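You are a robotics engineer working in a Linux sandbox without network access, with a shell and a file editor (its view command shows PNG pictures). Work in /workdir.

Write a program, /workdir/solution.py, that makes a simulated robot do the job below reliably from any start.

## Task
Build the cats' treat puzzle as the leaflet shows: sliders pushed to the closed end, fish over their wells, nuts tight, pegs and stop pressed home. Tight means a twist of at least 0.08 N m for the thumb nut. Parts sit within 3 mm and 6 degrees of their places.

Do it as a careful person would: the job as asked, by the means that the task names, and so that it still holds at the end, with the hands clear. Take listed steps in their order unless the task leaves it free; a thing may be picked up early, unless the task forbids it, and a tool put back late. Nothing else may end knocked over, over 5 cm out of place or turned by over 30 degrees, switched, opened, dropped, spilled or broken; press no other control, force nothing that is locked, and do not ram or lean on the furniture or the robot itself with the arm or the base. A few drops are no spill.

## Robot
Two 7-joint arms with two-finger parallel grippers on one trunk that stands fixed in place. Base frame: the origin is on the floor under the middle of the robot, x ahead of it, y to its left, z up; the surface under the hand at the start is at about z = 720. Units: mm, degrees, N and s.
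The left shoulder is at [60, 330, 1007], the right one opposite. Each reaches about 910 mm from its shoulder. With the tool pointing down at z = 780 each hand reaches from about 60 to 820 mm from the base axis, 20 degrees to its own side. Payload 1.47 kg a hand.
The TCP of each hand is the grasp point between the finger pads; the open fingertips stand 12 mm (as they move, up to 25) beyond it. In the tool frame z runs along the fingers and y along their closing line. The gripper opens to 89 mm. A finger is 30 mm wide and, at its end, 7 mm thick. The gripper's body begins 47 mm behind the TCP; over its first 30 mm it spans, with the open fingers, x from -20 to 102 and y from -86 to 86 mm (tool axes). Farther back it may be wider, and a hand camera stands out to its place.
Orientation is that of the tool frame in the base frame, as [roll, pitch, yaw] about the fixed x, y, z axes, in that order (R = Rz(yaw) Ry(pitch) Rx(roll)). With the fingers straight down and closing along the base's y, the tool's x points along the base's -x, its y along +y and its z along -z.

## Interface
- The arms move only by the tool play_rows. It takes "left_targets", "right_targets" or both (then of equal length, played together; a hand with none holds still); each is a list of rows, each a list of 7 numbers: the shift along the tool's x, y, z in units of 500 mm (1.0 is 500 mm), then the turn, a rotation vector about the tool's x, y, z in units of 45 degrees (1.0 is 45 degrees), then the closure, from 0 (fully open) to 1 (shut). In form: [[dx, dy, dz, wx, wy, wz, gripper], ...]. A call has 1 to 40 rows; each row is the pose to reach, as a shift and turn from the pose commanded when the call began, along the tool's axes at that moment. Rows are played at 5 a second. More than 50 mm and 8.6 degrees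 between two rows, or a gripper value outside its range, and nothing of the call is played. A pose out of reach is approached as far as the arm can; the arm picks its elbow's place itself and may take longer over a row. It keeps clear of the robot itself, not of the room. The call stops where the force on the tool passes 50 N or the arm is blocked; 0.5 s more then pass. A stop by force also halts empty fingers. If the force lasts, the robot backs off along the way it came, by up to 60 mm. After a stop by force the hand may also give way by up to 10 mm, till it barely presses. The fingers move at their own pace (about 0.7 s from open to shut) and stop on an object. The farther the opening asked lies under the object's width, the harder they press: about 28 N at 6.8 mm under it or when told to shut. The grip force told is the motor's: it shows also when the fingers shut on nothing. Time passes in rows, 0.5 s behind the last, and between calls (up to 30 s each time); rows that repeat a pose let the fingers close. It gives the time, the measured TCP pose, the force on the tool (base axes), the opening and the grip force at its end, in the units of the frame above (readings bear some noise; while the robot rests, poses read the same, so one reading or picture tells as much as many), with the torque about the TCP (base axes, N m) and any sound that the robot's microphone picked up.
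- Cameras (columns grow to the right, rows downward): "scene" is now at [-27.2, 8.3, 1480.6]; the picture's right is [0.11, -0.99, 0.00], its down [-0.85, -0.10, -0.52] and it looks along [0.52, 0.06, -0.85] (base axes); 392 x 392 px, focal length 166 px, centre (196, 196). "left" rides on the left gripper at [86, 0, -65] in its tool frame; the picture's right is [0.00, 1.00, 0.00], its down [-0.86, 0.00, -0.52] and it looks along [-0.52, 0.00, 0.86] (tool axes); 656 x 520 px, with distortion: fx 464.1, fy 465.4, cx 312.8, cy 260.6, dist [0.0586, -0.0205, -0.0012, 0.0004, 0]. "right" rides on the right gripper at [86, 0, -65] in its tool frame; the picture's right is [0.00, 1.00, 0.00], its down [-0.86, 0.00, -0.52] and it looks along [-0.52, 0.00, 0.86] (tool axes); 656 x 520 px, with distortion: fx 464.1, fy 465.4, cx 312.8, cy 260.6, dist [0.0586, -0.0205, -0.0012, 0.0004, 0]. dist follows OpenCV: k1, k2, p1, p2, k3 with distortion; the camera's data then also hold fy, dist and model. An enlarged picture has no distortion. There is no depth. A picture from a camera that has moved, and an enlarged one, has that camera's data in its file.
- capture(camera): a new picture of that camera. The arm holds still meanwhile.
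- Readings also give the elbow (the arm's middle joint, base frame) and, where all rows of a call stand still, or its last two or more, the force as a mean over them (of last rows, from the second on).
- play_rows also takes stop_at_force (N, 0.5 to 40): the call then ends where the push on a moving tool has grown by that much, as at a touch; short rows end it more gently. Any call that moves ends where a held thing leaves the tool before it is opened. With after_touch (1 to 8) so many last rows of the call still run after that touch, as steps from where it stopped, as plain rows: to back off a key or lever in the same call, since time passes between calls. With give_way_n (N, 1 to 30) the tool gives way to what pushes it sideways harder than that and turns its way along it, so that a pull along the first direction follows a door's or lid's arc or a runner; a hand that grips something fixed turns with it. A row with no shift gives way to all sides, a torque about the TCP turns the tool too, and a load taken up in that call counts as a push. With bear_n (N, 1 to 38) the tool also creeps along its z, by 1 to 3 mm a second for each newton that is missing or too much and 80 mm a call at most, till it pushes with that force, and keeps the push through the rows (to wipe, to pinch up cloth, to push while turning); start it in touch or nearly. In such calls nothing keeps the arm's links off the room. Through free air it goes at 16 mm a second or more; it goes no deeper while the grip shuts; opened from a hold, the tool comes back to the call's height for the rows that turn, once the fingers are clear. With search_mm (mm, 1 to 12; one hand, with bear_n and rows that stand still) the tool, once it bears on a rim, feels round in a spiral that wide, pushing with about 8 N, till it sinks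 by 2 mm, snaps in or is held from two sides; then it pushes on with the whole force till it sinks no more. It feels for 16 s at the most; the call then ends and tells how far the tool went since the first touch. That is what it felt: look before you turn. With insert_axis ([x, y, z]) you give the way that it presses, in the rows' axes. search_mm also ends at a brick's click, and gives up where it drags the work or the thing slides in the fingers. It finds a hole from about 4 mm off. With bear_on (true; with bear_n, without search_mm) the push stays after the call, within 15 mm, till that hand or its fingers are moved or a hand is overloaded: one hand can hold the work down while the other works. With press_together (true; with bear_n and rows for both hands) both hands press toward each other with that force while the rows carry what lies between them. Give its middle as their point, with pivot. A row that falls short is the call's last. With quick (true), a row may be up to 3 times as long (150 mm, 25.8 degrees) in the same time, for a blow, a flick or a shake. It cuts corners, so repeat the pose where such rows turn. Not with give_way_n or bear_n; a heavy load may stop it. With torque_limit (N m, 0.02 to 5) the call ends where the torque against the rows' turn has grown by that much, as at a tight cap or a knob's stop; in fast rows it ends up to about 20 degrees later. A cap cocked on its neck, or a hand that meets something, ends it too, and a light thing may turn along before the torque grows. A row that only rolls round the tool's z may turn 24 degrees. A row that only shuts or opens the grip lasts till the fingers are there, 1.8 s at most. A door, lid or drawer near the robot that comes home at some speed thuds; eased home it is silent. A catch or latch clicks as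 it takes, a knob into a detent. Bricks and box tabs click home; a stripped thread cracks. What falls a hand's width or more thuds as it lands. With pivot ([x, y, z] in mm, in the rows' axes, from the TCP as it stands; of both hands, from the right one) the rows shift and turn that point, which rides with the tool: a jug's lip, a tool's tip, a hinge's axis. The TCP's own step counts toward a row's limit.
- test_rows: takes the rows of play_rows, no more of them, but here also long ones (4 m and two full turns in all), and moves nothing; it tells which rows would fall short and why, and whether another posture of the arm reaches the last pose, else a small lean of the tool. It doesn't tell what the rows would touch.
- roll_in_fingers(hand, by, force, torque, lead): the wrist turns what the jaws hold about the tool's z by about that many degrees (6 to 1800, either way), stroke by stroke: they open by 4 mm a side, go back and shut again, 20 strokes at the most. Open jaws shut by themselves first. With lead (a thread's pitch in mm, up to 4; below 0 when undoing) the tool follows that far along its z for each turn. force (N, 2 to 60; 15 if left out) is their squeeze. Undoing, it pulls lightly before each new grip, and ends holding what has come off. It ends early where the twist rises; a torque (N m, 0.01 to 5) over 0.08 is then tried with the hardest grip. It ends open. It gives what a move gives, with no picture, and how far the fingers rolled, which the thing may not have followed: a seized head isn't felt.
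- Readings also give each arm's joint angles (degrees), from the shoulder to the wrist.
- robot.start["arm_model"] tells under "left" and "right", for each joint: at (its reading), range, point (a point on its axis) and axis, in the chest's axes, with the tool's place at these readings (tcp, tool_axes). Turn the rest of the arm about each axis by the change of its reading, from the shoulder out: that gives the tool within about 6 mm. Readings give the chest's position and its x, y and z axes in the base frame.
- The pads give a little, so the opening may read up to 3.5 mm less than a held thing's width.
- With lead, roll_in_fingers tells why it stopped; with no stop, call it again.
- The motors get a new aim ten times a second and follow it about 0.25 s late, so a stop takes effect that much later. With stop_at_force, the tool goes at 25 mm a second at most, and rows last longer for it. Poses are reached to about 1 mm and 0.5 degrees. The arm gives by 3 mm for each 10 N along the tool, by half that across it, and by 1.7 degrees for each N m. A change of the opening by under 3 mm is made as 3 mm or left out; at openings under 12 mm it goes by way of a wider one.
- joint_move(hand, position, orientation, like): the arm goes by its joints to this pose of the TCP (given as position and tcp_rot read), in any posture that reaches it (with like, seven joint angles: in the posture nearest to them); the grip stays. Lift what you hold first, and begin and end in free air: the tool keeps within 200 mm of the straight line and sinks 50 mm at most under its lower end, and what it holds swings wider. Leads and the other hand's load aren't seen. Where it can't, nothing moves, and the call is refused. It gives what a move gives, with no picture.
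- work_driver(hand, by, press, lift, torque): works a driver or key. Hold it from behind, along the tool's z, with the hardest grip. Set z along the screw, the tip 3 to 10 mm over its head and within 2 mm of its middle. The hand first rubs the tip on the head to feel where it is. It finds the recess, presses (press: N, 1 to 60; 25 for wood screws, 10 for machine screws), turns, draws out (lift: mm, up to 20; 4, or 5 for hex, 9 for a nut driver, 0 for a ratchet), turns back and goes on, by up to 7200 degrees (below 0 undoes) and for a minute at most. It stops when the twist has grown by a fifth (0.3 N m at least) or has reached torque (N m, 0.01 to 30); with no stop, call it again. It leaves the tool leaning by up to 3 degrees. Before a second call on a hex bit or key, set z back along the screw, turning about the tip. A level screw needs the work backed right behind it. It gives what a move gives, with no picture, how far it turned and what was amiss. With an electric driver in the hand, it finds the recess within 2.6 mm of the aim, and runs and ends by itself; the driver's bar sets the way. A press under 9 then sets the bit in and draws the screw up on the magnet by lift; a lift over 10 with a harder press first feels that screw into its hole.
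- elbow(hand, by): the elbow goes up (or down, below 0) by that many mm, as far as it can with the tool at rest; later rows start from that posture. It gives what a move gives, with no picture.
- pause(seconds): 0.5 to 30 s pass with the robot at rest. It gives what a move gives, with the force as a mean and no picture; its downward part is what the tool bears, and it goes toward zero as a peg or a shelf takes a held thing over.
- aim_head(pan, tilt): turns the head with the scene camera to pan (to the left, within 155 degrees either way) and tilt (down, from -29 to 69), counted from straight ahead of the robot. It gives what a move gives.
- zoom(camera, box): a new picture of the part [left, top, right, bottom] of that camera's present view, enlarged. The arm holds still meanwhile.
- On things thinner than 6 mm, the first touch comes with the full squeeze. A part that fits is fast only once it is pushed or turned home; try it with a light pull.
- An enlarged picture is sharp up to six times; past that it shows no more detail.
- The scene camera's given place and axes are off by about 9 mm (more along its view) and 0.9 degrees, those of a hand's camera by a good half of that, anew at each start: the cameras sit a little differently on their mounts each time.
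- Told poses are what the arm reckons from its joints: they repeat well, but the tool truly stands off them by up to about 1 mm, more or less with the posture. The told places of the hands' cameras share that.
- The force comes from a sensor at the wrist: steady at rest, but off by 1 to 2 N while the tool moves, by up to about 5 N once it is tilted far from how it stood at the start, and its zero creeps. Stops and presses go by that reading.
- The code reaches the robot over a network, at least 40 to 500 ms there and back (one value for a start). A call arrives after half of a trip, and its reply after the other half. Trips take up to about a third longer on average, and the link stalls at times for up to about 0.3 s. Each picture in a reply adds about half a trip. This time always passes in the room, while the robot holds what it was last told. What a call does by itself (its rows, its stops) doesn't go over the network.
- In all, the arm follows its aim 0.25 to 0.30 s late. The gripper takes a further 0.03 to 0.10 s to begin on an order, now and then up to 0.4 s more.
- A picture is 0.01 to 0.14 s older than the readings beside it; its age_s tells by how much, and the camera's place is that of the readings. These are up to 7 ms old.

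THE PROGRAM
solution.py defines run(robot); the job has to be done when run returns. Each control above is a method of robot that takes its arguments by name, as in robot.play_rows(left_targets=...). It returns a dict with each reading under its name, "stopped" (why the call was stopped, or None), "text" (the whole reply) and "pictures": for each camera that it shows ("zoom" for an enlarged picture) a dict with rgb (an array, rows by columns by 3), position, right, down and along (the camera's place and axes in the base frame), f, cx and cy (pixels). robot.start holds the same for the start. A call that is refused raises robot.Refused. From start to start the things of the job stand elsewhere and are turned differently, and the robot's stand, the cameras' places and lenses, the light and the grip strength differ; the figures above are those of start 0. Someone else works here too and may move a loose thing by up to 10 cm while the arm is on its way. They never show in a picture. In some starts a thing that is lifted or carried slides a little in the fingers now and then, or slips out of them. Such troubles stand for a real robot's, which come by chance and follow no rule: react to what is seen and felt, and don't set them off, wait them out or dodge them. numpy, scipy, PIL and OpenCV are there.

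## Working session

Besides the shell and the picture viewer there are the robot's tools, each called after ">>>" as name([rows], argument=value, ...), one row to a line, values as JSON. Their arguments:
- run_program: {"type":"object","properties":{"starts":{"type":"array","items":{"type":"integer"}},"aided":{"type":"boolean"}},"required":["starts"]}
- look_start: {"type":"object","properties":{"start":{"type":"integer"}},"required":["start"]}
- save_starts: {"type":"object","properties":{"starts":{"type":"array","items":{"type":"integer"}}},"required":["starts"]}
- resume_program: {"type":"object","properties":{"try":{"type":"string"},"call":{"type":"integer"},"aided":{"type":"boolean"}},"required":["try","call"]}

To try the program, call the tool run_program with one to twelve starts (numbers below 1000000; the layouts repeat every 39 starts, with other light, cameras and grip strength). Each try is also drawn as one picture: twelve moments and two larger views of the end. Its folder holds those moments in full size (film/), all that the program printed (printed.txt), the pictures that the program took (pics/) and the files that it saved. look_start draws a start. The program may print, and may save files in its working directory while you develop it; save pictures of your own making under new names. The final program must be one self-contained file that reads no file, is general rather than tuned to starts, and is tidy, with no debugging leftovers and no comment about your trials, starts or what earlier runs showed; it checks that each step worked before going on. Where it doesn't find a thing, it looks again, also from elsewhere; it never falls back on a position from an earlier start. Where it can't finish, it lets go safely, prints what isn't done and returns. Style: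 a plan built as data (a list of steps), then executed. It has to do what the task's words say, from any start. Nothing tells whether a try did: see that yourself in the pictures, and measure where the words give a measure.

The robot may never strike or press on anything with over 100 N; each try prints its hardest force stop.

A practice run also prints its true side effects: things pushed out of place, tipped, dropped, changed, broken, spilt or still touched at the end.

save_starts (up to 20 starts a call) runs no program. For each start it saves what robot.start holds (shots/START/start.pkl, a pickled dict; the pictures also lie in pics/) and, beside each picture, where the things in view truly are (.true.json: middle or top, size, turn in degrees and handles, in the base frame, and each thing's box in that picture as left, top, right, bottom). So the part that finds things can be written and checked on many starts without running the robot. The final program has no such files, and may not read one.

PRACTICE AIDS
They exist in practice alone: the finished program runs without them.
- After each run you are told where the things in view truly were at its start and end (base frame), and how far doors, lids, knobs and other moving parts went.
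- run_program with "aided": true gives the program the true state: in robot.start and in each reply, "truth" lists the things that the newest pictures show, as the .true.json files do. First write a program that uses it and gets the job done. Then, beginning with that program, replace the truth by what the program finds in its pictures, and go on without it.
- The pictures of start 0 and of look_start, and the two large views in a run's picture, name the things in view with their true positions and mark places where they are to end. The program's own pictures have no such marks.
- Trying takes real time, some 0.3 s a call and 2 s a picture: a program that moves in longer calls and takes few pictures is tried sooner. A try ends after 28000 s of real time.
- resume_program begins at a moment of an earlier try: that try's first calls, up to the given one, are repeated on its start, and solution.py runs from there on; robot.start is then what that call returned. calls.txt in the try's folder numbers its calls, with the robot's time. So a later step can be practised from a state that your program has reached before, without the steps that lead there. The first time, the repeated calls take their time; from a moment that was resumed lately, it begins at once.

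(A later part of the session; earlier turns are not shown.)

```bash
cd /workdir && cat src/f_hand.py src/g_plan.py
```

```text
# ---------------------------------------------------------------- moving a hand

CRUISE = 58.0


class Hand:
    """One arm with its gripper and its camera. pose is where it is, aim where it was told to be."""

    def __init__(self, robot, side):
        self.robot, self.side = robot, side
        self.correction, self.gains = np.eye(4), None
        self.read(robot.start)
        self.aim, self.asked, self.heard = self.pose, self.opening, ""

    def read(self, reply):
        self.pose = shift(*reply[self.side + "_position"])
        self.pose[:3, :3] = Rotation.from_euler("xyz", reply[self.side + "_tcp_rot"], degrees=True).as_matrix()
        self.joints = np.array(reply[self.side + "_joint angles"])
        self.opening = reply[self.side + "_gripper_width"]
        self.force = np.array(reply[self.side + "_wrist_force"])

    def call(self, control, **arguments):
        try:
            reply = getattr(self.robot, control)(**arguments)
        except self.robot.Refused as refusal:
            raise Trouble(f"{control} was refused: {refusal}") from None
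        self.read(reply)
        self.heard += str(reply.get("heard", ""))
        return reply

    def look(self):
        picture = self.robot.capture(camera=self.side)["pictures"][self.side]
        return View(picture, self.correction, self.gains)

    def settle(self):
        """In free air the hand stands near its aim, so each reading tells a little about that."""
        distance, angle = gap(self.aim, self.pose)
        share = 0.25 if distance < 2 and angle < 1 else 1.0
        self.aim = self.aim @ from_vector(share * to_vector(inverse(self.aim) @ self.pose))

    def rows(self, poses):
        """The rows that lead through poses; their turn may grow past half a circle."""
        closure = float(np.clip(1 - self.asked / FULL_OPENING, 0, 1))
        rows, turned_by = [], np.zeros(3)
        for pose in poses:
            offset, short_way = np.split(to_vector(inverse(self.aim) @ pose), 2)
            long_way = short_way * (1 - 360 / max(np.linalg.norm(short_way), 1e-6))
            turned_by = min(short_way, long_way, key=lambda vector: np.linalg.norm(vector - turned_by))
            rows.append([*(offset / 500).tolist(), *(turned_by / 45).tolist(), closure])
        return {self.side + "_targets": rows}

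    def divide(self, corners, step):
        """The way through some poses, in steps that rows can take."""
        poses = [self.aim]
        for corner in corners:
            start, vector = poses[-1], to_vector(inverse(poses[-1]) @ corner)
            count = 1 + int(max(np.linalg.norm(vector[:3]) / step, np.linalg.norm(vector[3:]) / 7.5))
            poses += [start @ from_vector(vector * (i + 1) / count) for i in range(count)]
        return poses[1:]

    def move(self, *corners, step=42.0):
        """Go through some poses in free air."""
        poses = self.divide(corners, step)
        while poses:
            stopped = self.call("play_rows", **self.rows(poses[:40]))["stopped"]
            self.aim = poses[:40][-1]
            if stopped or gap(self.pose, self.aim)[0] > 12:
                self.aim = self.pose
                raise Trouble(f"the {self.side} hand did not arrive: {stopped or 'it fell short'}")
            self.settle()
            poses = self.divide(poses[40:], step + 5)

    def feel(self, goal, force, step=2.0):
        """Go straight and slowly toward a pose; tells whether the push grew by force on the way."""
        line = goal[:3, 3] - self.aim[:3, 3]
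        poses = self.divide([goal], max(step, np.linalg.norm(line) / 39))
        stopped = self.call("play_rows", **self.rows(poses), stop_at_force=force)["stopped"]
        lacking = (goal[:3, 3] - self.pose[:3, 3]) @ line / (line @ line + 1e-9) if stopped else 0.0
        self.aim = shift(*-lacking * line) @ goal
        return bool(stopped)

    def rise(self, height):
        """Go straight up from where the hand is."""
        self.move(raised(self.aim, height + self.pose[2, 3] - self.aim[2, 3]), step=20.0)

    def grip(self, opening):
        self.asked = opening
        self.call("play_rows", **self.rows([self.aim]))

    def search_hole(self, radius):
        """Bear down and feel round in a spiral."""
        self.call("play_rows", **self.rows([self.aim] * 3), bear_n=9, search_mm=radius,
                  insert_axis=(-UP @ self.aim[:3, :3]).tolist())
        self.aim = self.pose

    def roll(self, torque):
        """Screw on what is between the fingers; tells whether the twist rose to torque."""
        reply = self.call("roll_in_fingers", hand=self.side, by=1800, force=15, torque=torque, lead=1.0)
        self.aim = self.pose
        return "torque asked" in (reply["stopped"] or "")

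    def way(self, goal, joints, relief, load):
        """Poses along the joints' straight way to a goal, lifted and drawn in to clear the relief."""
        shares = np.linspace(0, 1, 3 + int(abs(joints - self.joints).max() / 5))
        postures = self.joints + shares[:, None] * (joints - self.joints)
        tools = [self.aim] + [links(self.side, q)[2] for q in postures[1:-1]] + [goal]
        gripper = gripper_points(round(self.opening), round(self.asked))
        own = np.vstack([gripper, load])
        least = np.array([TABLE + CRUISE - placed(tool, gripper)[:, 2].min() for tool in tools])
        bodies = [np.vstack([placed(tool, own), arm_points(self.side, q)]) for tool, q in zip(tools, postures)]
        spots = np.array([tool[:3, 3] for tool in tools])
        inward = (shoulder(self.side) - spots) * [1, 1, 0]
        inward *= np.sin(np.pi * shares)[:, None] / np.linalg.norm(inward, axis=1, keepdims=True)
        apart = np.linalg.norm(spots[:, None, :2] - spots[:, :2], axis=2)
        options = []
        for pull in (0, 100, 200):
            needs = np.array([18 - relief.clearances(body + pull * towards) for body, towards in zip(bodies, inward)])
            for margin, penalty in ((-1, 0), (-2, 40), (-3, 100)):
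                lifts = np.maximum(needs[:, margin], least) - 0.5 * np.maximum(0, apart - 30)
                lifts = np.maximum(0, lifts.max(axis=1))
                options.append((lifts.max() + penalty + pull / 2, pull * inward + lifts[:, None] * UP))
            if options[0][0] < 90:
                break
        offsets = min(options, key=lambda option: option[0])[1]
        return [shift(*offset) @ tool for offset, tool in zip(offsets, tools)]

    def swing(self, goal, joints):
        """Go by the joints, in free air and in stages."""
        stages = np.linspace(self.joints, joints, 2 + int(abs(joints - self.joints).max() / 80))[1:]
        for stage, pose in zip(stages, [links(self.side, stage)[2] for stage in stages[:-1]] + [goal]):
            orientation = Rotation.from_matrix(pose[:3, :3]).as_euler("xyz", degrees=True)
            stopped = self.call("joint_move", hand=self.side, position=pose[:3, 3].tolist(),
                                orientation=orientation.tolist(), like=stage.tolist())["stopped"]
            self.aim = pose
            self.settle()
            if stopped:
                raise Trouble(f"the {self.side} hand did not arrive: {stopped}")

    def travel(self, goal, relief, load=np.zeros((0, 3))):
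        """Go to a pose over the things on the table, and arrive in an easy posture."""
        joints, _ = posture(self.side, goal)
        if joints is None:
            raise OutOfReach(f"the {self.side} hand cannot reach its goal")
        way = self.way(goal, joints, relief, load)
        if gap(self.aim, way[0])[0] > 5:
            self.move(way[0], step=25.0)
        reply = self.robot.test_rows(**self.rows(way[::-1 - len(way) // 38][::-1]))
        if reply.get(self.side + " hand would fall short"):
            height = max(pose[2, 3] for pose in way) + 50
            self.rise(height - self.pose[2, 3])
            self.swing(raised(goal, height - goal[2, 3]), joints)
        else:
            self.move(*thinned(way))
            elbow, wrist, _ = (gap(a, b)[0] for a, b in zip(links(self.side, self.joints), links(self.side, joints)))
            if elbow > 70 + way[-1][2, 3] - goal[2, 3] or abs(self.joints[6] - joints[6]) > 20:
                self.swing(way[-1], joints)
        if gap(self.aim, goal)[0] > 3:
            self.move(goal, step=25.0)


def thinned(poses):
    """Leave out the poses that a row can pass over."""
    kept = [poses[0]]
    for pose, following in zip(poses[1:], poses[2:]):
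        distance, angle = gap(kept[-1], following)
        if distance > 40 or angle > 7.2:
            kept.append(pose)
    return kept[1:] + [poses[-1]]


# ---------------------------------------------------------------- choosing grasps

# hold: the tool in the part's frame; goal: the part's pose at the end of the move;
# target: "table", "rack" or "board".
Move = namedtuple("Move", "cost side width hold goal target")
NO_MOVE = Move(np.inf, None, None, None, None, None)
ROOM_TO_TAKE, ROOM_TO_LEAVE = 14.0, 10.0
EXTRA_MOVE, GOOD_ENOUGH = 5.0, 5.0


def cheapest(moves):
    return min(moves, key=lambda move: move.cost, default=NO_MOVE)


class Planner:
    """Finds the hand and the grasp that take a part to its place, if need be in stages."""

    def __init__(self, kind, relief, places, racks, side):
        self.kind, self.relief, self.places, self.side = kind, relief, places, side
        self.racks = racks if not is_upright(kind.rest) else []
        self.judged = {}

    def judge(self, side, tool, width, room):
        key = side, width, room, (np.round(tool, 3) + 0.0).tobytes()
        if key not in self.judged:
            self.judged[key] = self.relief.judge(side, tool, (width, width + room))
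        return self.judged[key]

    def move(self, pose, goals, target):
        """The best single move of a part from a pose to the first goal, and on through the others."""
        best = NO_MOVE
        symmetry = self.kind.symmetry if is_upright(goals[0]) else ONE_WAY
        for grasp in sorted(self.kind.grasps, key=lambda grasp: grasp.cost):
            if target == "board" and not grasp.final:
                continue
            for side, spin in itertools.product(SIDES, grasp.spins):
                hold = turn("z", spin) @ grasp.pose
                cost = grasp.cost + (side != self.side)
                if cost >= best.cost or (pose @ hold)[2, 2] > -0.3:
                    continue
                taking, awkward = self.judge(side, pose @ hold, grasp.width, ROOM_TO_TAKE)
                cost += awkward
                for angle in symmetry if cost < best.cost else ():
                    ends = [self.judge(side, goal @ turn("z", angle) @ hold, grasp.width, ROOM_TO_LEAVE)
                            for goal in goals]
                    total = cost + max(awkward for _, awkward in ends)
                    if total < best.cost:
                        total += abs(ends[0][0] - taking).max() / 120
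                        best = cheapest([best, Move(total, side, grasp.width, hold, goals[0] @ turn("z", angle), target)])
        return best

    def without_table(self, pose):
        """The first move of the best way to the board, straight or by the rack."""
        best = self.move(pose, self.places, "board")
        for hole in self.racks if best.cost > EXTRA_MOVE and not is_upright(pose) else ():
            onward = self.move(hole, self.places, "board").cost + EXTRA_MOVE
            if onward < best.cost:
                first = self.move(pose, [hole], "rack")
                best = cheapest([best, first._replace(cost=first.cost + onward)])
        return best

    def by_table(self, pose, spots, limit):
        """The first move of the best way by a free spot of the table, if it costs under limit."""
        best = NO_MOVE._replace(cost=limit)
        for spot in spots:
            for yaw in self.kind.yaws[::2]:
                stop = shift(*spot) @ turn("z", yaw) @ self.kind.rest
                first = self.move(pose, [stop], "table")
                if first.cost + EXTRA_MOVE < best.cost:
                    total = first.cost + EXTRA_MOVE + self.without_table(stop).cost
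                    best = cheapest([best, first._replace(cost=total)])
            if best.side and best.cost < EXTRA_MOVE + 2 * GOOD_ENOUGH:
                break
        return best if best.side else NO_MOVE
```

```bash
cd /workdir && cat src/h_scene.py src/i_job.py | cut -c1-200 | head -330
```

```text
# ---------------------------------------------------------------- what is where

class Part:
    """A loose part; quality tells how well it was seen, doubted that it has had its closer look."""

    def __init__(self, kind, pose, quality=1.0):
        self.kind, self.pose, self.quality, self.doubted = kind, pose, quality, False

    def centre(self):
        return centre_of(self.kind, self.pose)

    def on_board(self):
        return placed(self.pose, np.vstack(self.kind.pieces))[:, 2].min() > TABLE + FLOOR - 2


class Scene:
    """The things on the table, as last seen."""

    def __init__(self):
        self.board = self.leaflet = self.bare = None
        self.loose = []
        self.built = []

    def parts(self, kind):
        return [part for part in self.loose if part.kind.name == kind.name]

    def missing(self, kind):
        return kind.count - len(self.parts(kind)) - sum(built.name == kind.name for built, _ in self.built)

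    def built_pieces(self):
        return [placed(place, piece) for kind, place in self.built for piece in kind.pieces]

    def relief(self, without=None):
        bodies = [placed(part.pose, piece) for part in self.loose if part is not without for piece in part.kind.pieces]
        if self.board is not None:
            studs = [ring(4, STUD_TOP, *stud) for stud in STUDS]
            bodies += [placed(self.board, piece) for piece in [BOARD, *studs, *self.built_pieces()]]
        if self.leaflet is not None:
            bodies += [placed(self.leaflet, piece) for piece in LEAFLET_STEPS]
        return Relief(bodies)

    def covered(self, view):
        """The pixels in which the fingers or the parts that are built in hide the board."""
        return widened(view.fingers | view.silhouette(self.built_pieces(), self.board), 4)

    def update(self, view, kinds, on_board=False):
        """Note the loose parts that a picture shows, and forget those that it shows to be gone."""
        board, built = view.silhouette([BOARD], self.board), view.silhouette(self.built_pieces(), self.board)
        ignored = board | built | view.silhouette([LEAFLET], self.leaflet)
        for kind in kinds:
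            for part in self.parts(kind):
                others = [placed(other.pose, piece) for other in self.loose if other is not part
                          and other.kind.colour != kind.colour for piece in other.kind.pieces]
                hidden = view.fingers | view.silhouette(others, np.eye(4)) | (built if part.on_board() else ignored)
                shown, coloured = overlap(view, kind.pieces, part.pose, view.mask(kind.colour), hidden)
                if shown > 0.7 and coloured < 0.3 and np.linalg.norm(view.pose[:3, 3] - part.centre()) < 480:
                    self.loose.remove(part)
            sightings = [seen for seen in find_parts(view, kind, TABLE, ignored) if on_the_table(view, kind, seen.pose)]
            if on_board:
                sightings += [seen for seen in find_parts(view, kind, TABLE + BOARD_TOP, built)
                              if seen.quality > 0.5 and self.over_board(centre_of(kind, seen.pose))]
            for pose, quality in sightings:
                distance = np.linalg.norm(view.pose[:3, 3] - centre_of(kind, pose))
                self.note(Part(kind, pose, quality * np.clip(380 / distance, 0.8, 1.15)))

    def over_board(self, point):
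        return bool(np.all(abs(placed(inverse(self.board), point)[:2]) < BOARD_HALF))

    def note(self, seen):
        """Keep the better of two sightings of one part; a pin in the rack is known without any."""
        same = [part for part in self.parts(seen.kind) if np.linalg.norm((part.centre() - seen.centre())[:2]) < 15]
        if all(part.quality < seen.quality and is_upright(part.pose) == is_upright(seen.pose) for part in same):
            self.loose = [part for part in self.loose if part not in same] + [seen]

    def rack(self):
        return max(self.parts(KINDS["rack"]), key=lambda part: part.quality, default=None)

    def rack_places(self):
        """The poses of a pin in the rack's two middle holes."""
        rack = self.rack()
        return [rack.pose @ shift(x, y, RACK_TOP - STEM) for x, y in RACK_HOLES if x == 0] if rack else []

    def free_spots(self, relief, near):
        """Spots of bare table with room around them, the nearest first."""
        bare = cv2.erode(self.bare.view(np.uint8), np.ones((25, 25))).view(bool)
        spots = GRID[::8, ::8][bare[::8, ::8]] + TABLE * UP
        chosen = []
        for spot in sorted(spots, key=lambda spot: np.linalg.norm(spot[:2] - near[:2])):
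            room = np.vstack([ring(radius, 1.0, count=12) for radius in (0, 22, 40)]) + spot
            if all(np.linalg.norm(spot - other) > 70 for other in chosen) and relief.clearances(room)[-1] > 0:
                chosen.append(spot)
                if len(chosen) == 8:
                    break
        return chosen


# ---------------------------------------------------------------- the job

CAMERA_SPOT, CAMERA_AXIS = np.array([86.0, 0.0, -65.0]), np.array([-0.518, 0.0, 0.855])
# How to look: from which side (0 is from the shoulder), with which lean, from how far.
BOARD_LOOKS = [(140, 10, 360), (60, 20, 330), (-30, 35, 380)]
TABLE_LOOK = (0, 28, 430)
CLOSER_LOOKS = [(0, 28, 290), (70, 20, 330), (-50, 20, 330)]
# Where each hand looks for parts, with y toward its own side.
SURVEY_SPOTS = [(690, 380), (400, 400)]
FURTHER_SPOTS = [(380, 130), (560, 250), (800, 150), (850, 450), (550, 520), (300, 300), (650, 0)]
OVER_THE_PART, OVER_THE_PLACE = 55.0, 8.0
WELL_SEEN, MOVES_PER_PART, NUT_TORQUE = 0.6, 8, 0.15


class Job:
    """The robot at the table, with the skills that the plan's steps call for."""

    def __init__(self, robot):
        self.robot, self.scene = robot, Scene()
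        self.hands = {side: Hand(robot, side) for side in SIDES}
        self.hand = None
        self.held = self.hold = self.width = None

    # ------------------------------------------------------------ looking

    def use(self, side):
        """Work with this hand; the other one waits at its side."""
        if self.hand is not self.hands[side]:
            self.park(next(hand for hand in self.hands.values() if hand.side != side))
            self.hand = self.hands[side]
        return self.hand

    def park(self, hand):
        sign = SIDES[hand.side]
        hand.travel(shift(280, 560 * sign, 1010) @ pointing(45 * sign, 10), self.scene.relief())

    def look_at(self, target, around, lean, distance):
        """A picture of a spot, from as near to the wanted viewpoint as the arm gets."""
        hand, relief = self.hand, self.scene.relief()
        outward = heading(target - shoulder(hand.side))
        for share, change in itertools.product((1, 0.5, 0), (0, -10, 10, -20, 20)):
            tool = pointing(outward - share * around * SIDES[hand.side], lean + change)
            tool[:3, 3] = target - tool[:3, :3] @ (CAMERA_SPOT + distance * CAMERA_AXIS)
            if relief.judge(hand.side, tool, (FULL_OPENING,))[1] < 5:
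                if not self.held:
                    hand.asked = FULL_OPENING
                hand.travel(tool, relief, self.load())
                return hand.look()
        raise OutOfReach(f"the {hand.side} hand cannot look at {target.round()}")

    def look_at_spot(self, x, y):
        return self.look_at(np.array([x, y * SIDES[self.hand.side], TABLE]), *TABLE_LOOK)

    def spot_board(self):
        """Find the board roughly with the head's camera."""
        found = search_board(View(self.robot.start["pictures"]["scene"]))
        for pan, tilt in [(0, 55), (15, 45), (-15, 65)]:
            if found.quality > 0.55:
                break
            for hand in self.hands.values():
                self.park(hand)
            self.robot.aim_head(pan=pan, tilt=tilt)
            found = search_board(View(self.robot.capture(camera="scene")["pictures"]["scene"]))
        if found.quality < 0.45:
            raise Trouble("the board was not found")
        self.scene.board = found.pose

    def calibrate_camera(self):
        """Calibrate the working hand's camera on the board; gives the pictures taken."""
        hand, scene = self.hand, self.scene
        for offset in (0, -25, 25):
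            views, tools = [], []
            for around, lean, distance in BOARD_LOOKS:
                views.append(self.look_at(placed(scene.board, BOARD_TOP * UP), around + offset, lean, distance))
                tools.append(hand.pose)
            scene.board = search_board(views[-1]).pose
            correction, board = calibrate(views, tools, scene.board)
            if board.quality > 0.85:
                hand.correction, scene.board = correction, board.pose
                for view in views:
                    view.pose = view.told @ correction
                return views
        raise Trouble(f"the {hand.side} camera could not be calibrated")

    def survey(self):
        """Find the board, the leaflet and the parts."""
        scene, views = self.scene, []
        self.spot_board()
        for side, hand in self.hands.items():
            hand.gains = View(self.robot.start["pictures"][side]).gains
            self.use(side)
            views += self.calibrate_camera()
            views += [self.look_at_spot(*spot) for spot in SURVEY_SPOTS]
        leaflet = search_leaflet(views)
        for spot in [(720, 100), (650, -100)]:
            if leaflet.quality < 0.5:
                views.append(self.look_at_spot(*spot))
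                leaflet = search_leaflet(views)
        scene.leaflet = leaflet.pose
        scene.bare = from_above(views, [view.mask("grey") for view in views], TABLE) > 0
        for view in views:
            scene.update(view, KINDS.values())
        self.search(lambda: any(scene.missing(kind) > 0 for kind in KINDS.values()), KINDS.values())

    def search(self, lacking, kinds):
        """Look over the table from further viewpoints for as long as something is lacking."""
        for side in sorted(SIDES, key=lambda side: side != self.hand.side):
            for spot in FURTHER_SPOTS + SURVEY_SPOTS:
                if not lacking():
                    return
                self.use(side)
                try:
                    self.scene.update(self.look_at_spot(*spot), kinds)
                except OutOfReach:
                    continue

    def find_board_again(self):
        """The board is not where it was."""
        scene = self.scene
        for look in [TABLE_LOOK, (40, 20, 430), (-40, 20, 430)]:
            view = self.look_at(placed(scene.board, BOARD_TOP * UP), *look)
            rough = search_board(view).pose
            rough = min([rough, rough @ turn("z", 180.0)], key=lambda pose: gap(pose, scene.board)[1])
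            hidden = widened(view.fingers | view.silhouette(scene.built_pieces(), rough), 6)
            found = fit_edges(view, BOARD_EDGES, rough, hidden, rough[:3, 3], (30, 30, 5), (20, 12, 6, 3, 2))
            if found.quality > 0.6:
                scene.board = found.pose
                return
        raise Trouble("the board was lost")

    def follow_board(self, view, about):
        """Refine the board's pose near a point; tells whether it is still about where it was."""
        hidden = self.scene.covered(view)
        if self.held:
            hidden |= widened(view.silhouette(self.held.kind.pieces, self.held_pose()), 8)
        found = fit_edges(view, BOARD_EDGES, self.scene.board, hidden, about, (3, 3, 0.3), (20, 10, 5, 3, 2))
        if found.quality > 0.4:
            self.scene.board = found.pose
        return found.quality > 0.4

    def look_closer(self, kind, spot, enough):
        """Look down on a spot from several sides, till enough() says so."""
        for look in CLOSER_LOOKS:
            try:
                view = self.look_at(spot, *look)
            except OutOfReach:
                continue
            self.scene.update(view, [kind], on_board=self.scene.missing(kind) > 0)
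            if enough():
                return

    # ------------------------------------------------------------ taking and carrying

    def held_pose(self):
        return self.hand.pose @ inverse(self.hold)

    def load(self):
        return placed(inverse(self.hold), np.vstack(self.held.kind.pieces)) if self.held else np.zeros((0, 3))

    def choose(self, kind, places):
        """The easiest part of a kind, and its next move toward the board."""
        scene = self.scene
        self.search(lambda: not scene.parts(kind), [kind])
        goals = [scene.board @ place for place in places]
        in_the_way = [part for part in scene.parts(kind) if part.on_board()]
        options = []
        for part in sorted(in_the_way or scene.parts(kind), key=lambda part: (
                not is_upright(part.pose), part.quality < WELL_SEEN, gap(part.pose, goals[0])[0])):
            planner = Planner(kind, scene.relief(part), goals, scene.rack_places(), self.hand.side)
            options.append((planner.without_table(part.pose), part, planner))
            if options[-1][0].cost < GOOD_ENOUGH:
                break
        if not options:
            raise Trouble(f"no {kind.name} was found")
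        move, chosen, _ = min(options, key=lambda option: option[0].cost)
        for _, part, planner in options:
            if move.cost > EXTRA_MOVE + 2 * GOOD_ENOUGH:
                handy = np.array([480, (part.pose[1, 3] + goals[0][1, 3]) / 2])
                staged = planner.by_table(part.pose, scene.free_spots(planner.relief, handy), move.cost)
                move, chosen = (staged, part) if staged.side else (move, chosen)
        if not move.side:
            raise Trouble(f"no {kind.name} is in reach")
        return chosen, move

    def find_anew(self, part):
        """Forget a part and look for it around the place where it was."""
        kind, scene, spot = part.kind, self.scene, part.centre()
        scene.loose = [other for other in scene.loose if other is not part]
        self.look_closer(kind, spot, lambda: any(
            np.linalg.norm(other.centre() - spot) < 20 and other.quality > WELL_SEEN for other in scene.parts(kind))
            or scene.missing(kind) <= 0 and all(other.quality > WELL_SEEN for other in scene.parts(kind)))
        for other in scene.parts(kind):
            other.doubted |= np.linalg.norm(other.centre() - spot) < 20

    def take(self, part, move):
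        """Look at a part and its neighbours from close by, and grip it."""
        hand, kind, scene = self.use(move.side), part.kind, self.scene
        if part.quality < WELL_SEEN and not part.doubted:
            self.find_anew(part)
            raise Moved(f"the {kind.name} needed a closer look")
        hand.asked = move.width + ROOM_TO_TAKE
        hand.travel(raised(part.pose @ move.hold, OVER_THE_PART), scene.relief())
        view = hand.look()
        pose, quality = fit_part(view, kind, part.pose, view.mask(kind.colour), view.fingers, (14, 8, 4, 2))
        distance, angle = gap(pose, part.pose)
        if quality < (0.25 if part.doubted else 0.4) or distance > 6 or angle > 8:
            self.find_anew(part)
            raise Moved(f"the {kind.name} is not where it was")
        part.pose, part.quality, tool = pose, np.inf, pose @ move.hold
        scene.update(view, KINDS.values())
        part.quality = 1.0
        if not scene.relief(part).clearances(placed(tool, gripper_points(move.width, hand.asked)))[0] > -1:
            raise Moved(f"something has come to lie by the {kind.name}")
        hand.move(raised(tool, 25))
        if hand.feel(tool, force=8, step=5) and hand.pose[2, 3] > tool[2, 3] + 2:
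            part.quality = 0.0
            raise Trouble(f"the fingers met something on their way to the {kind.name}")
        hand.grip(move.width - 10)
        if not -5 < hand.opening - move.width < 4:
            part.quality = 0.0
            raise Trouble(f"the {kind.name} was not gripped")
        scene.loose = [other for other in scene.loose if other is not part]
        off = to_vector(inverse(tool) @ hand.pose)
        self.held, self.width = part, move.width
        self.hold = move.hold @ from_vector(off * [1, 0, 1, 0, 1, 0])

    def follow_held(self, view):
        """Measure how the part sits in the fingers; it may have slid or turned between the pads."""
        kind, tool, lay = self.held.kind, self.hand.pose, self.held.pose
        hidden, pinched = widened(view.fingers, 2), shift(z=fingertip(self.width) - 8)
        grip = lay @ self.hold @ pinched

        def fit_from(start, sigmas):
            def pose_at(x):
```

```bash
cd /workdir && cat src/h_scene.py src/i_job.py | cut -c1-200 | tail -n +331; cat dev/hooks.py; cat dev/build.py
```

```text
                x = x + start
                return tool @ pinched @ shift(*x[:3]) @ turn("y", x[3]) @ inverse(grip) @ slid(lay, (0, 0, x[4]), grip[:3, 3])
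            spin = 3.0 if kind.symmetry is not ROUND else 0.3
            return fit_any_edges(view, kind.pieces, pose_at, (*sigmas, spin), hidden)

        best = fit_from(np.zeros(5), (0.6, 0.4, 0.6, 0.6))
        if best.quality < 0.72:
            starts = itertools.product((0, -4, 4, -8, 8), (0,), (0, 4, -4, 8, 12), (0, -12, 12), (0,))
            slid_to = max((fit_from(np.array(start), (3, 0.4, 3, 6)) for start in starts), key=lambda seen: seen.quality)
            best = slid_to if slid_to.quality > best.quality + 0.12 else best
        if best.quality < 0.4:
            raise Trouble(f"the {kind.name} is not seen in the fingers")
        self.hold = inverse(best.pose) @ tool

    def hover(self, goal):
        """Carry the part to just over a pose; gives a picture taken there."""
        relief, pieces = self.scene.relief(), self.held.kind.pieces
        underside = np.vstack([*pieces, *[piece * [share, share, 1] for piece in pieces for share in (0, 0.5)]])
        height = OVER_THE_PLACE - relief.clearances(placed(goal, underside))[1]
        self.hand.travel(raised(goal @ self.hold, height), relief, self.load())
        if self.hand.opening < self.width - 6:
            raise Trouble(f"the {self.held.kind.name} was dropped")
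        view = self.hand.look()
        self.follow_held(view)
        return view

    def above(self, goal):
        """How far the held part is above a pose."""
        return self.held_pose()[2, 3] - goal[2, 3]

    def lower(self, goal, force):
        """Lower the part by feel toward a pose."""
        hand, tool = self.hand, goal @ self.hold
        hand.move(raised(tool, max(self.above(goal), 6)))
        hand.feel(raised(tool, -6), force)

    def insert(self, goal, allowed, force=5.0):
        """Lower the part to within allowed of a pose; on a rim, feel for the hole."""
        self.lower(goal, force)
        if self.above(goal) > allowed:
            self.hand.search_hole(4)
            self.hand.feel(raised(self.hand.aim, -6 - max(0, self.above(goal))), force)
        if self.above(goal) > allowed:
            raise Trouble(f"the {self.held.kind.name} does not go in")

    def let_go(self):
        self.hand.grip(self.width + ROOM_TO_LEAVE)
        self.held = None
        self.hand.settle()
        self.hand.rise(OVER_THE_PART)

    def set_aside(self, goal):
        """Put the part on the table or into the rack, to take it anew."""
        kind, rack = self.held.kind, self.scene.rack()
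        view = self.hover(goal)
        if is_upright(goal) != is_upright(kind.rest):
            hidden = widened(view.fingers | view.silhouette(kind.pieces, self.held_pose()), 6)
            found = fit_edges(view, RACK_EDGES, rack.pose, hidden, goal[:3, 3], (4, 4, 1.5), (20, 10, 5, 3, 2))
            if found.quality < 0.35:
                rack.quality = 0.0
                raise Trouble("the rack is not where it was")
            goal, rack.pose = found.pose @ inverse(rack.pose) @ goal, found.pose
            self.insert(goal, 4)
        else:
            self.lower(goal, 3)
        self.scene.loose.append(Part(kind, goal))
        self.let_go()

    def bring(self, step):
        """Bring a part over its place on the board; gives its poses on the way in."""
        for _ in range(MOVES_PER_PART):
            part, move = self.choose(step.kind, step.places)
            try:
                self.take(part, move)
            except Moved as news:
                print("  ", news)
                continue
            if move.target != "board":
                self.set_aside(move.goal)
                continue
            spin = inverse(self.scene.board @ step.places[0]) @ move.goal
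            if not self.follow_board(self.hover(move.goal), move.goal[:3, 3]):
                self.find_board_again()
                self.follow_board(self.hover(self.scene.board @ step.places[0] @ spin), move.goal[:3, 3])
            return [self.scene.board @ place @ spin for place in step.places]
        raise Trouble(f"no grasp of the {step.kind.name} suits its place")

    def inspect(self, kind, place):
        """Where a part that was just set in shows to be, from its place in the board."""
        scene, view = self.scene, self.hand.look()
        hidden = widened(view.fingers, 2)
        scene.built.append((kind, place))
        self.follow_board(view, placed(scene.board @ place, np.zeros(3)))
        goal, sunk = scene.board @ place, BOARD_TOP - place[2, 3]
        pieces = [np.maximum(piece, (-np.inf, -np.inf, sunk)) for piece in kind.pieces if piece[:, 2].max() > sunk + 1]
        seen = fit_any_edges(view, pieces, lambda x: goal @ shift(*x[:3]) @ turn("z", x[3]),
                             (1, 1, 2, 8 if kind.symmetry is ONE_WAY else 0.01), hidden)
        _, coloured = overlap(view, pieces, seen.pose, view.mask(kind.colour), hidden)
        print("   inspect", round(seen.quality, 2), round(coloured, 2), to_vector(inverse(goal) @ seen.pose).round(1))

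    # ------------------------------------------------------------ the skills

    def set_in(self, step):
        """A fish on its stud, a cup in its recess or a lid on its cup."""
        goal, = self.bring(step)
        self.insert(goal, 2.5)
        print("   above", round(self.above(goal), 1))
        self.let_go()
        self.inspect(step.kind, step.places[0])

    def slide_in(self, step):
        bay, end = self.bring(step)
        self.insert(bay, 3)
        print("   above", round(self.above(bay), 1))
        hand, along = self.hand, -self.scene.board[:3, 0]
        tool = raised(end @ self.hold, self.above(end) + 0.5)
        hand.feel(shift(*-8 * along) @ tool, force=8, step=5)
        hand.feel(shift(*5 * along) @ tool, force=4, step=1.5)
        print("   short", to_vector(inverse(end) @ self.held_pose()).round(1))
        self.let_go()
        self.inspect(step.kind, step.places[-1])

    def screw_on(self, step):
        goal, = self.bring(step)
        self.insert(goal, 6.5)
        print("   above", round(self.above(goal), 1))
        tight = any(self.hand.roll(NUT_TORQUE) for _ in range(4))
        print("   tight", tight)
        self.let_go()
        self.inspect(step.kind, step.places[0])

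    def plug_in(self, step):
        goal, = self.bring(step)
        self.insert(goal, 5, force=8)
        print("   above", round(self.above(goal), 1))
        self.let_go()
        self.inspect(step.kind, step.places[0])

    def press_home(self, step):
        """Press on the top of a pin with the shut fingers till it snaps."""
        scene, relief = self.scene, self.scene.relief()
        top = step.places[0] @ shift(z=np.vstack(step.kind.pieces)[:, 2].max() + fingertip(0))
        options = [(relief.judge(side, raised(scene.board @ top @ pointing(spin), 2), (0,))[1] + (side != self.hand.side)
                    + gap(scene.board @ top @ pointing(spin), self.hands[side].pose)[1] / 90, side, spin)
                   for side, spin in itertools.product(SIDES, ROUND)]
        _, side, spin = min(options)
        hand = self.use(side)
        hand.asked, hand.heard = 0, ""
        hand.travel(raised(scene.board @ top @ pointing(spin), 20), relief)
        self.follow_board(hand.look(), placed(scene.board @ top, np.zeros(3)))
        tool = scene.board @ top @ pointing(spin)
        hand.move(raised(tool, 8))
        for force in (20, 30, 40):
            hand.feel(raised(tool, -28), force)
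            print("   pressed", force, round(hand.pose[2, 3] - tool[2, 3], 1), hand.heard)
            if "snap" in hand.heard:
                break
        hand.move(raised(tool, 20), step=20)

    def recover(self):
        """Free the hand after trouble; a part in it goes back where it came from."""
        hand, part = self.hand, self.held
        if part and hand.opening > self.width - 6:
            try:
                hand.rise(15)
                return self.set_aside(part.pose)
            except Trouble:
                hand.feel(raised(hand.aim, -150), force=3, step=5)
        if part:
            part.pose, self.held = self.held_pose(), None
        hand.grip(min(FULL_OPENING, hand.opening + ROOM_TO_LEAVE))
        hand.settle()
        hand.rise(40)
        if part:
            self.find_anew(part)


# ---------------------------------------------------------------- the plan

# places: the poses that the part takes in turn, in the board's frame.
Step = namedtuple("Step", "words skill kind places")
ATTEMPTS = 3


def make_plan(board):
    """The leaflet's steps; the pegs go in from the far side, so that none stands in the way."""
    slider, stop, fish, nut, peg, lid = (KINDS[name] for name in ("slider", "stop", "fish", "nut", "peg", "lid"))
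    bay, stop_place = shift(BAY_X, CHANNEL_Y, FLOOR), [shift(*STOP_HOLE, FLOOR - STEM)]
    holes = sorted(PEG_HOLES, key=lambda hole: -np.linalg.norm(placed(board, (*hole, 0)) - shoulder("right")))
    peg_places = [[shift(*hole, BOARD_TOP - STEM)] for hole in holes]
    return [
        *[Step(f"slider {i + 1} to the closed end", Job.slide_in, slider,
               [bay, shift(CHANNEL_END + 25 + 50 * i, CHANNEL_Y, FLOOR)]) for i in range(3)],
        Step("stop into its hole", Job.plug_in, stop, stop_place),
        Step("stop pressed home", Job.press_home, stop, stop_place),
        *[Step(f"fish {i + 1} on its stud", Job.set_in, fish, [shift(*stud, BOARD_TOP)]) for i, stud in enumerate(STUDS)],
        *[Step(f"nut {i + 1} tight", Job.screw_on, nut, [shift(*stud, BOARD_TOP + FISH_THICK)])
          for i, stud in enumerate(STUDS)],
        *[Step(f"peg {i + 1} into its hole", Job.plug_in, peg, places) for i, places in enumerate(peg_places)],
        *[Step(f"peg {i + 1} pressed home", Job.press_home, peg, places) for i, places in enumerate(peg_places)],
        *[Step(f"{name} into its recess", Job.set_in, KINDS[name], [shift(*centre, FLOOR)])
          for name, centre in RECESSES.items()],
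        *[Step(f"lid on the {name}", Job.set_in, lid, [shift(*centre, FLOOR + CUP_HEIGHTS[name] - LID_PLUG)])
          for name, centre in RECESSES.items()],
    ]


def attempt(job, step):
    """Do a step, trying again after trouble; tells whether it worked."""
    for _ in range(ATTEMPTS):
        try:
            step.skill(job, step)
            return True
        except Trouble as trouble:
            print(f"{step.words}: {trouble}")
            job.recover()
    return False


def run(robot):
    job = Job(robot)
    job.survey()
    for step in make_plan(job.scene.board):
        attempt(job, step)
    job.park(job.hand)


# ======================= development hooks
import time, pickle, sys, traceback, builtins
np.set_printoptions(suppress=True, linewidth=200, precision=1)
_LOG = open('log.txt', 'w'); _PICS = []; _T0 = time.time(); _ST = dict(t=0, n=0, pic=0)
def log(*a):
    builtins.print(*a, file=_LOG); _LOG.flush()
def print(*a):
    log('>>', *a)
    if not str(a[0]).startswith('  '): builtins.print(*a)
class _Proxy:
    def __init__(s, r): s._r = r; s.start = r.start; s.Refused = r.Refused
    def __getattr__(s, k):
        f = getattr(s._r, k)
        def g(**a):
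            _ST['n'] += 1
            try: r = f(**a)
            except s.Refused as e:
                log(f"   #{_ST['n']} {k} REFUSED {e}"); raise
            side = a.get('hand') or a.get('camera') or ('left' if 'left_targets' in a else 'right')
            opts = {o: np.round(v, 2).tolist() for o, v in a.items() if o not in ('left_targets', 'right_targets', 'hand', 'camera', 'position', 'orientation', 'like')}
            rows = a.get(side + '_targets', [])
            if 'time' in r and side + '_position' in r:
                _ST['t'] = r['time']
                extra = {x: r[x] for x in r if x not in s.start and x != 'truth' and 'allow a turn' not in x and 'mean force' not in x and 'stopped in' not in x}
                if 'truth' in r: _ST['truth'] = r['truth']
                log(f"   #{_ST['n']} t{r['time']:.0f} {k[:4]} {side[0]} n{len(rows)} {opts or ''} p{r[side+'_position']} f{r[side+'_wrist_force']} w{r[side+'_gripper_width']} q{np.round(r[side+'_joint angles']).astype(int).tolist()} {r['stopped'] or ''} {extra or ''}")
            elif k == 'test_rows':
                if any('short' in x for x in r): log(f"   #{_ST['n']} test", r['text'][:300])
            elif k == 'capture':
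                _ST['last'] = r['pictures'][a['camera']]; _ST['truth'] = r.get('truth'); log(f"   #{_ST['n']} capture {side}")
            return r
        return g
def _wrap(cls, name, after):
    f = getattr(cls, name)
    def g(self, *a, **k):
        r = f(self, *a, **k); after(self, r, *a); return r
    setattr(cls, name, g)
def _looked(h, v):
    j = _ST['job']; v.n = _ST['n']
    pickle.dump(dict(pic=_ST['last'], cor=h.correction, gains=h.gains, tool=h.pose, opening=h.opening, side=h.side, held=j.held and j.held.kind.name, hold=j.hold, lay=j.held and j.held.pose, truth=_ST.get('truth'), width=j.width,
        board=j.scene.board, leaflet=j.scene.leaflet, built=[(k.name, p) for k, p in j.scene.built], loose=[(p.kind.name, p.pose, p.quality) for p in j.scene.loose], caller=[f.name for f in traceback.extract_stack()[-6:-2]]), open(f"v{_ST['n']:04d}.pkl", 'wb'))
_wrap(Hand, 'look', _looked)
_wrap(Job, 'choose', lambda j, r, *a: log(' choose', r[0].kind.name, r[0].centre(), 'q%.2f' % r[0].quality, r[1].side, r[1].target, 'cost %.1f' % r[1].cost, 'lean %.0f' % angle_between(r[1].hold[:3, 2], -UP), 'goal', r[1].goal[:3, 3]))
_wrap(Job, 'survey', lambda j, r: log(' survey', j.scene.board[:3, 3], heading(j.scene.board[:, 0]), 'leaflet', j.scene.leaflet[:3, 3], [to_vector(h.correction) for h in j.hands.values()], {k.name: j.scene.missing(k) for k in KINDS.values() if j.scene.missing(k)}))
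_fa, _fe, _fp = fit_any_edges, fit_edges, fit_part
def fit_any_edges(view, pieces, pose_at, sigmas, hidden):
    r = _fa(view, pieces, pose_at, sigmas, hidden)
    if sigmas[0] < 1: _ST['firm'] = r.quality
    _ST['best'] = r.quality if sigmas[0] < 1 else max(_ST.get('best', 0), r.quality)
    return r
def fit_part(view, kind, pose, *a):
    r = _fp(view, kind, pose, *a)
    if sys._getframe(1).f_code.co_name == 'take': log('  seen q%.2f' % r.quality, centre_of(kind, r.pose) - centre_of(kind, pose), 'turn %.1f' % gap(r.pose, pose)[1])
    return r
_fh = Job.follow_held
def _follow_held(j, v):
    old = j.hold
    try: _fh(j, v)
    finally:
        c = centre_of(j.held.kind, j.held_pose()); t = [np.array(x['centre']) - c for x in (_ST.get('truth') or []) if 'centre' in x and np.linalg.norm(np.array(x['centre']) - c) < 20]
        log('  held q%.2f/%.2f' % (_ST['firm'], _ST['best']), to_vector(old @ inverse(j.hold)), 'true-est', *t)
Job.follow_held = _follow_held
def fit_edges(view, model, pose, hidden, about, *a):
    r = _fe(view, model, pose, hidden, about, *a)
    log('  edges', model.colour, 'q%.2f' % r.quality, placed(r.pose @ inverse(pose), about) - about, 'yaw %.2f' % wrap(heading(r.pose[:, 0]) - heading(pose[:, 0])))
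    return r
_attempt = attempt
def attempt(job, step):
    log(f"== {step.words} t={_ST['t']:.0f} real={time.time()-_T0:.0f}")
    return _attempt(job, step)
_init = Job.__init__
def _job_init(self, robot):
    _ST['job'] = self; _init(self, robot)
Job.__init__ = _job_init
_make_plan, _run = make_plan, run
def make_plan(board):
    return [s for s in _make_plan(board) if ONLY(s.words, board)]
def run(robot):
    try: _run(_Proxy(robot))
    except Exception:
        log(traceback.format_exc()); builtins.print(traceback.format_exc()[-700:])
    builtins.print(f"sim {_ST['t']:.0f} real {time.time()-_T0:.0f}")
import glob,sys
src=''.join(open(f).read() for f in sorted(glob.glob('/workdir/src/*.py')))
if len(sys.argv)>1:
    src+=open('/workdir/dev/hooks.py').read()+'ONLY = lambda w, b: '+sys.argv[1]+'\n'
    if len(sys.argv)>2: src+=open(sys.argv[2]).read()
open('/workdir/solution.py','w').write(src); compile(src,'s','exec'); print(len(src.splitlines()),'lines')
```

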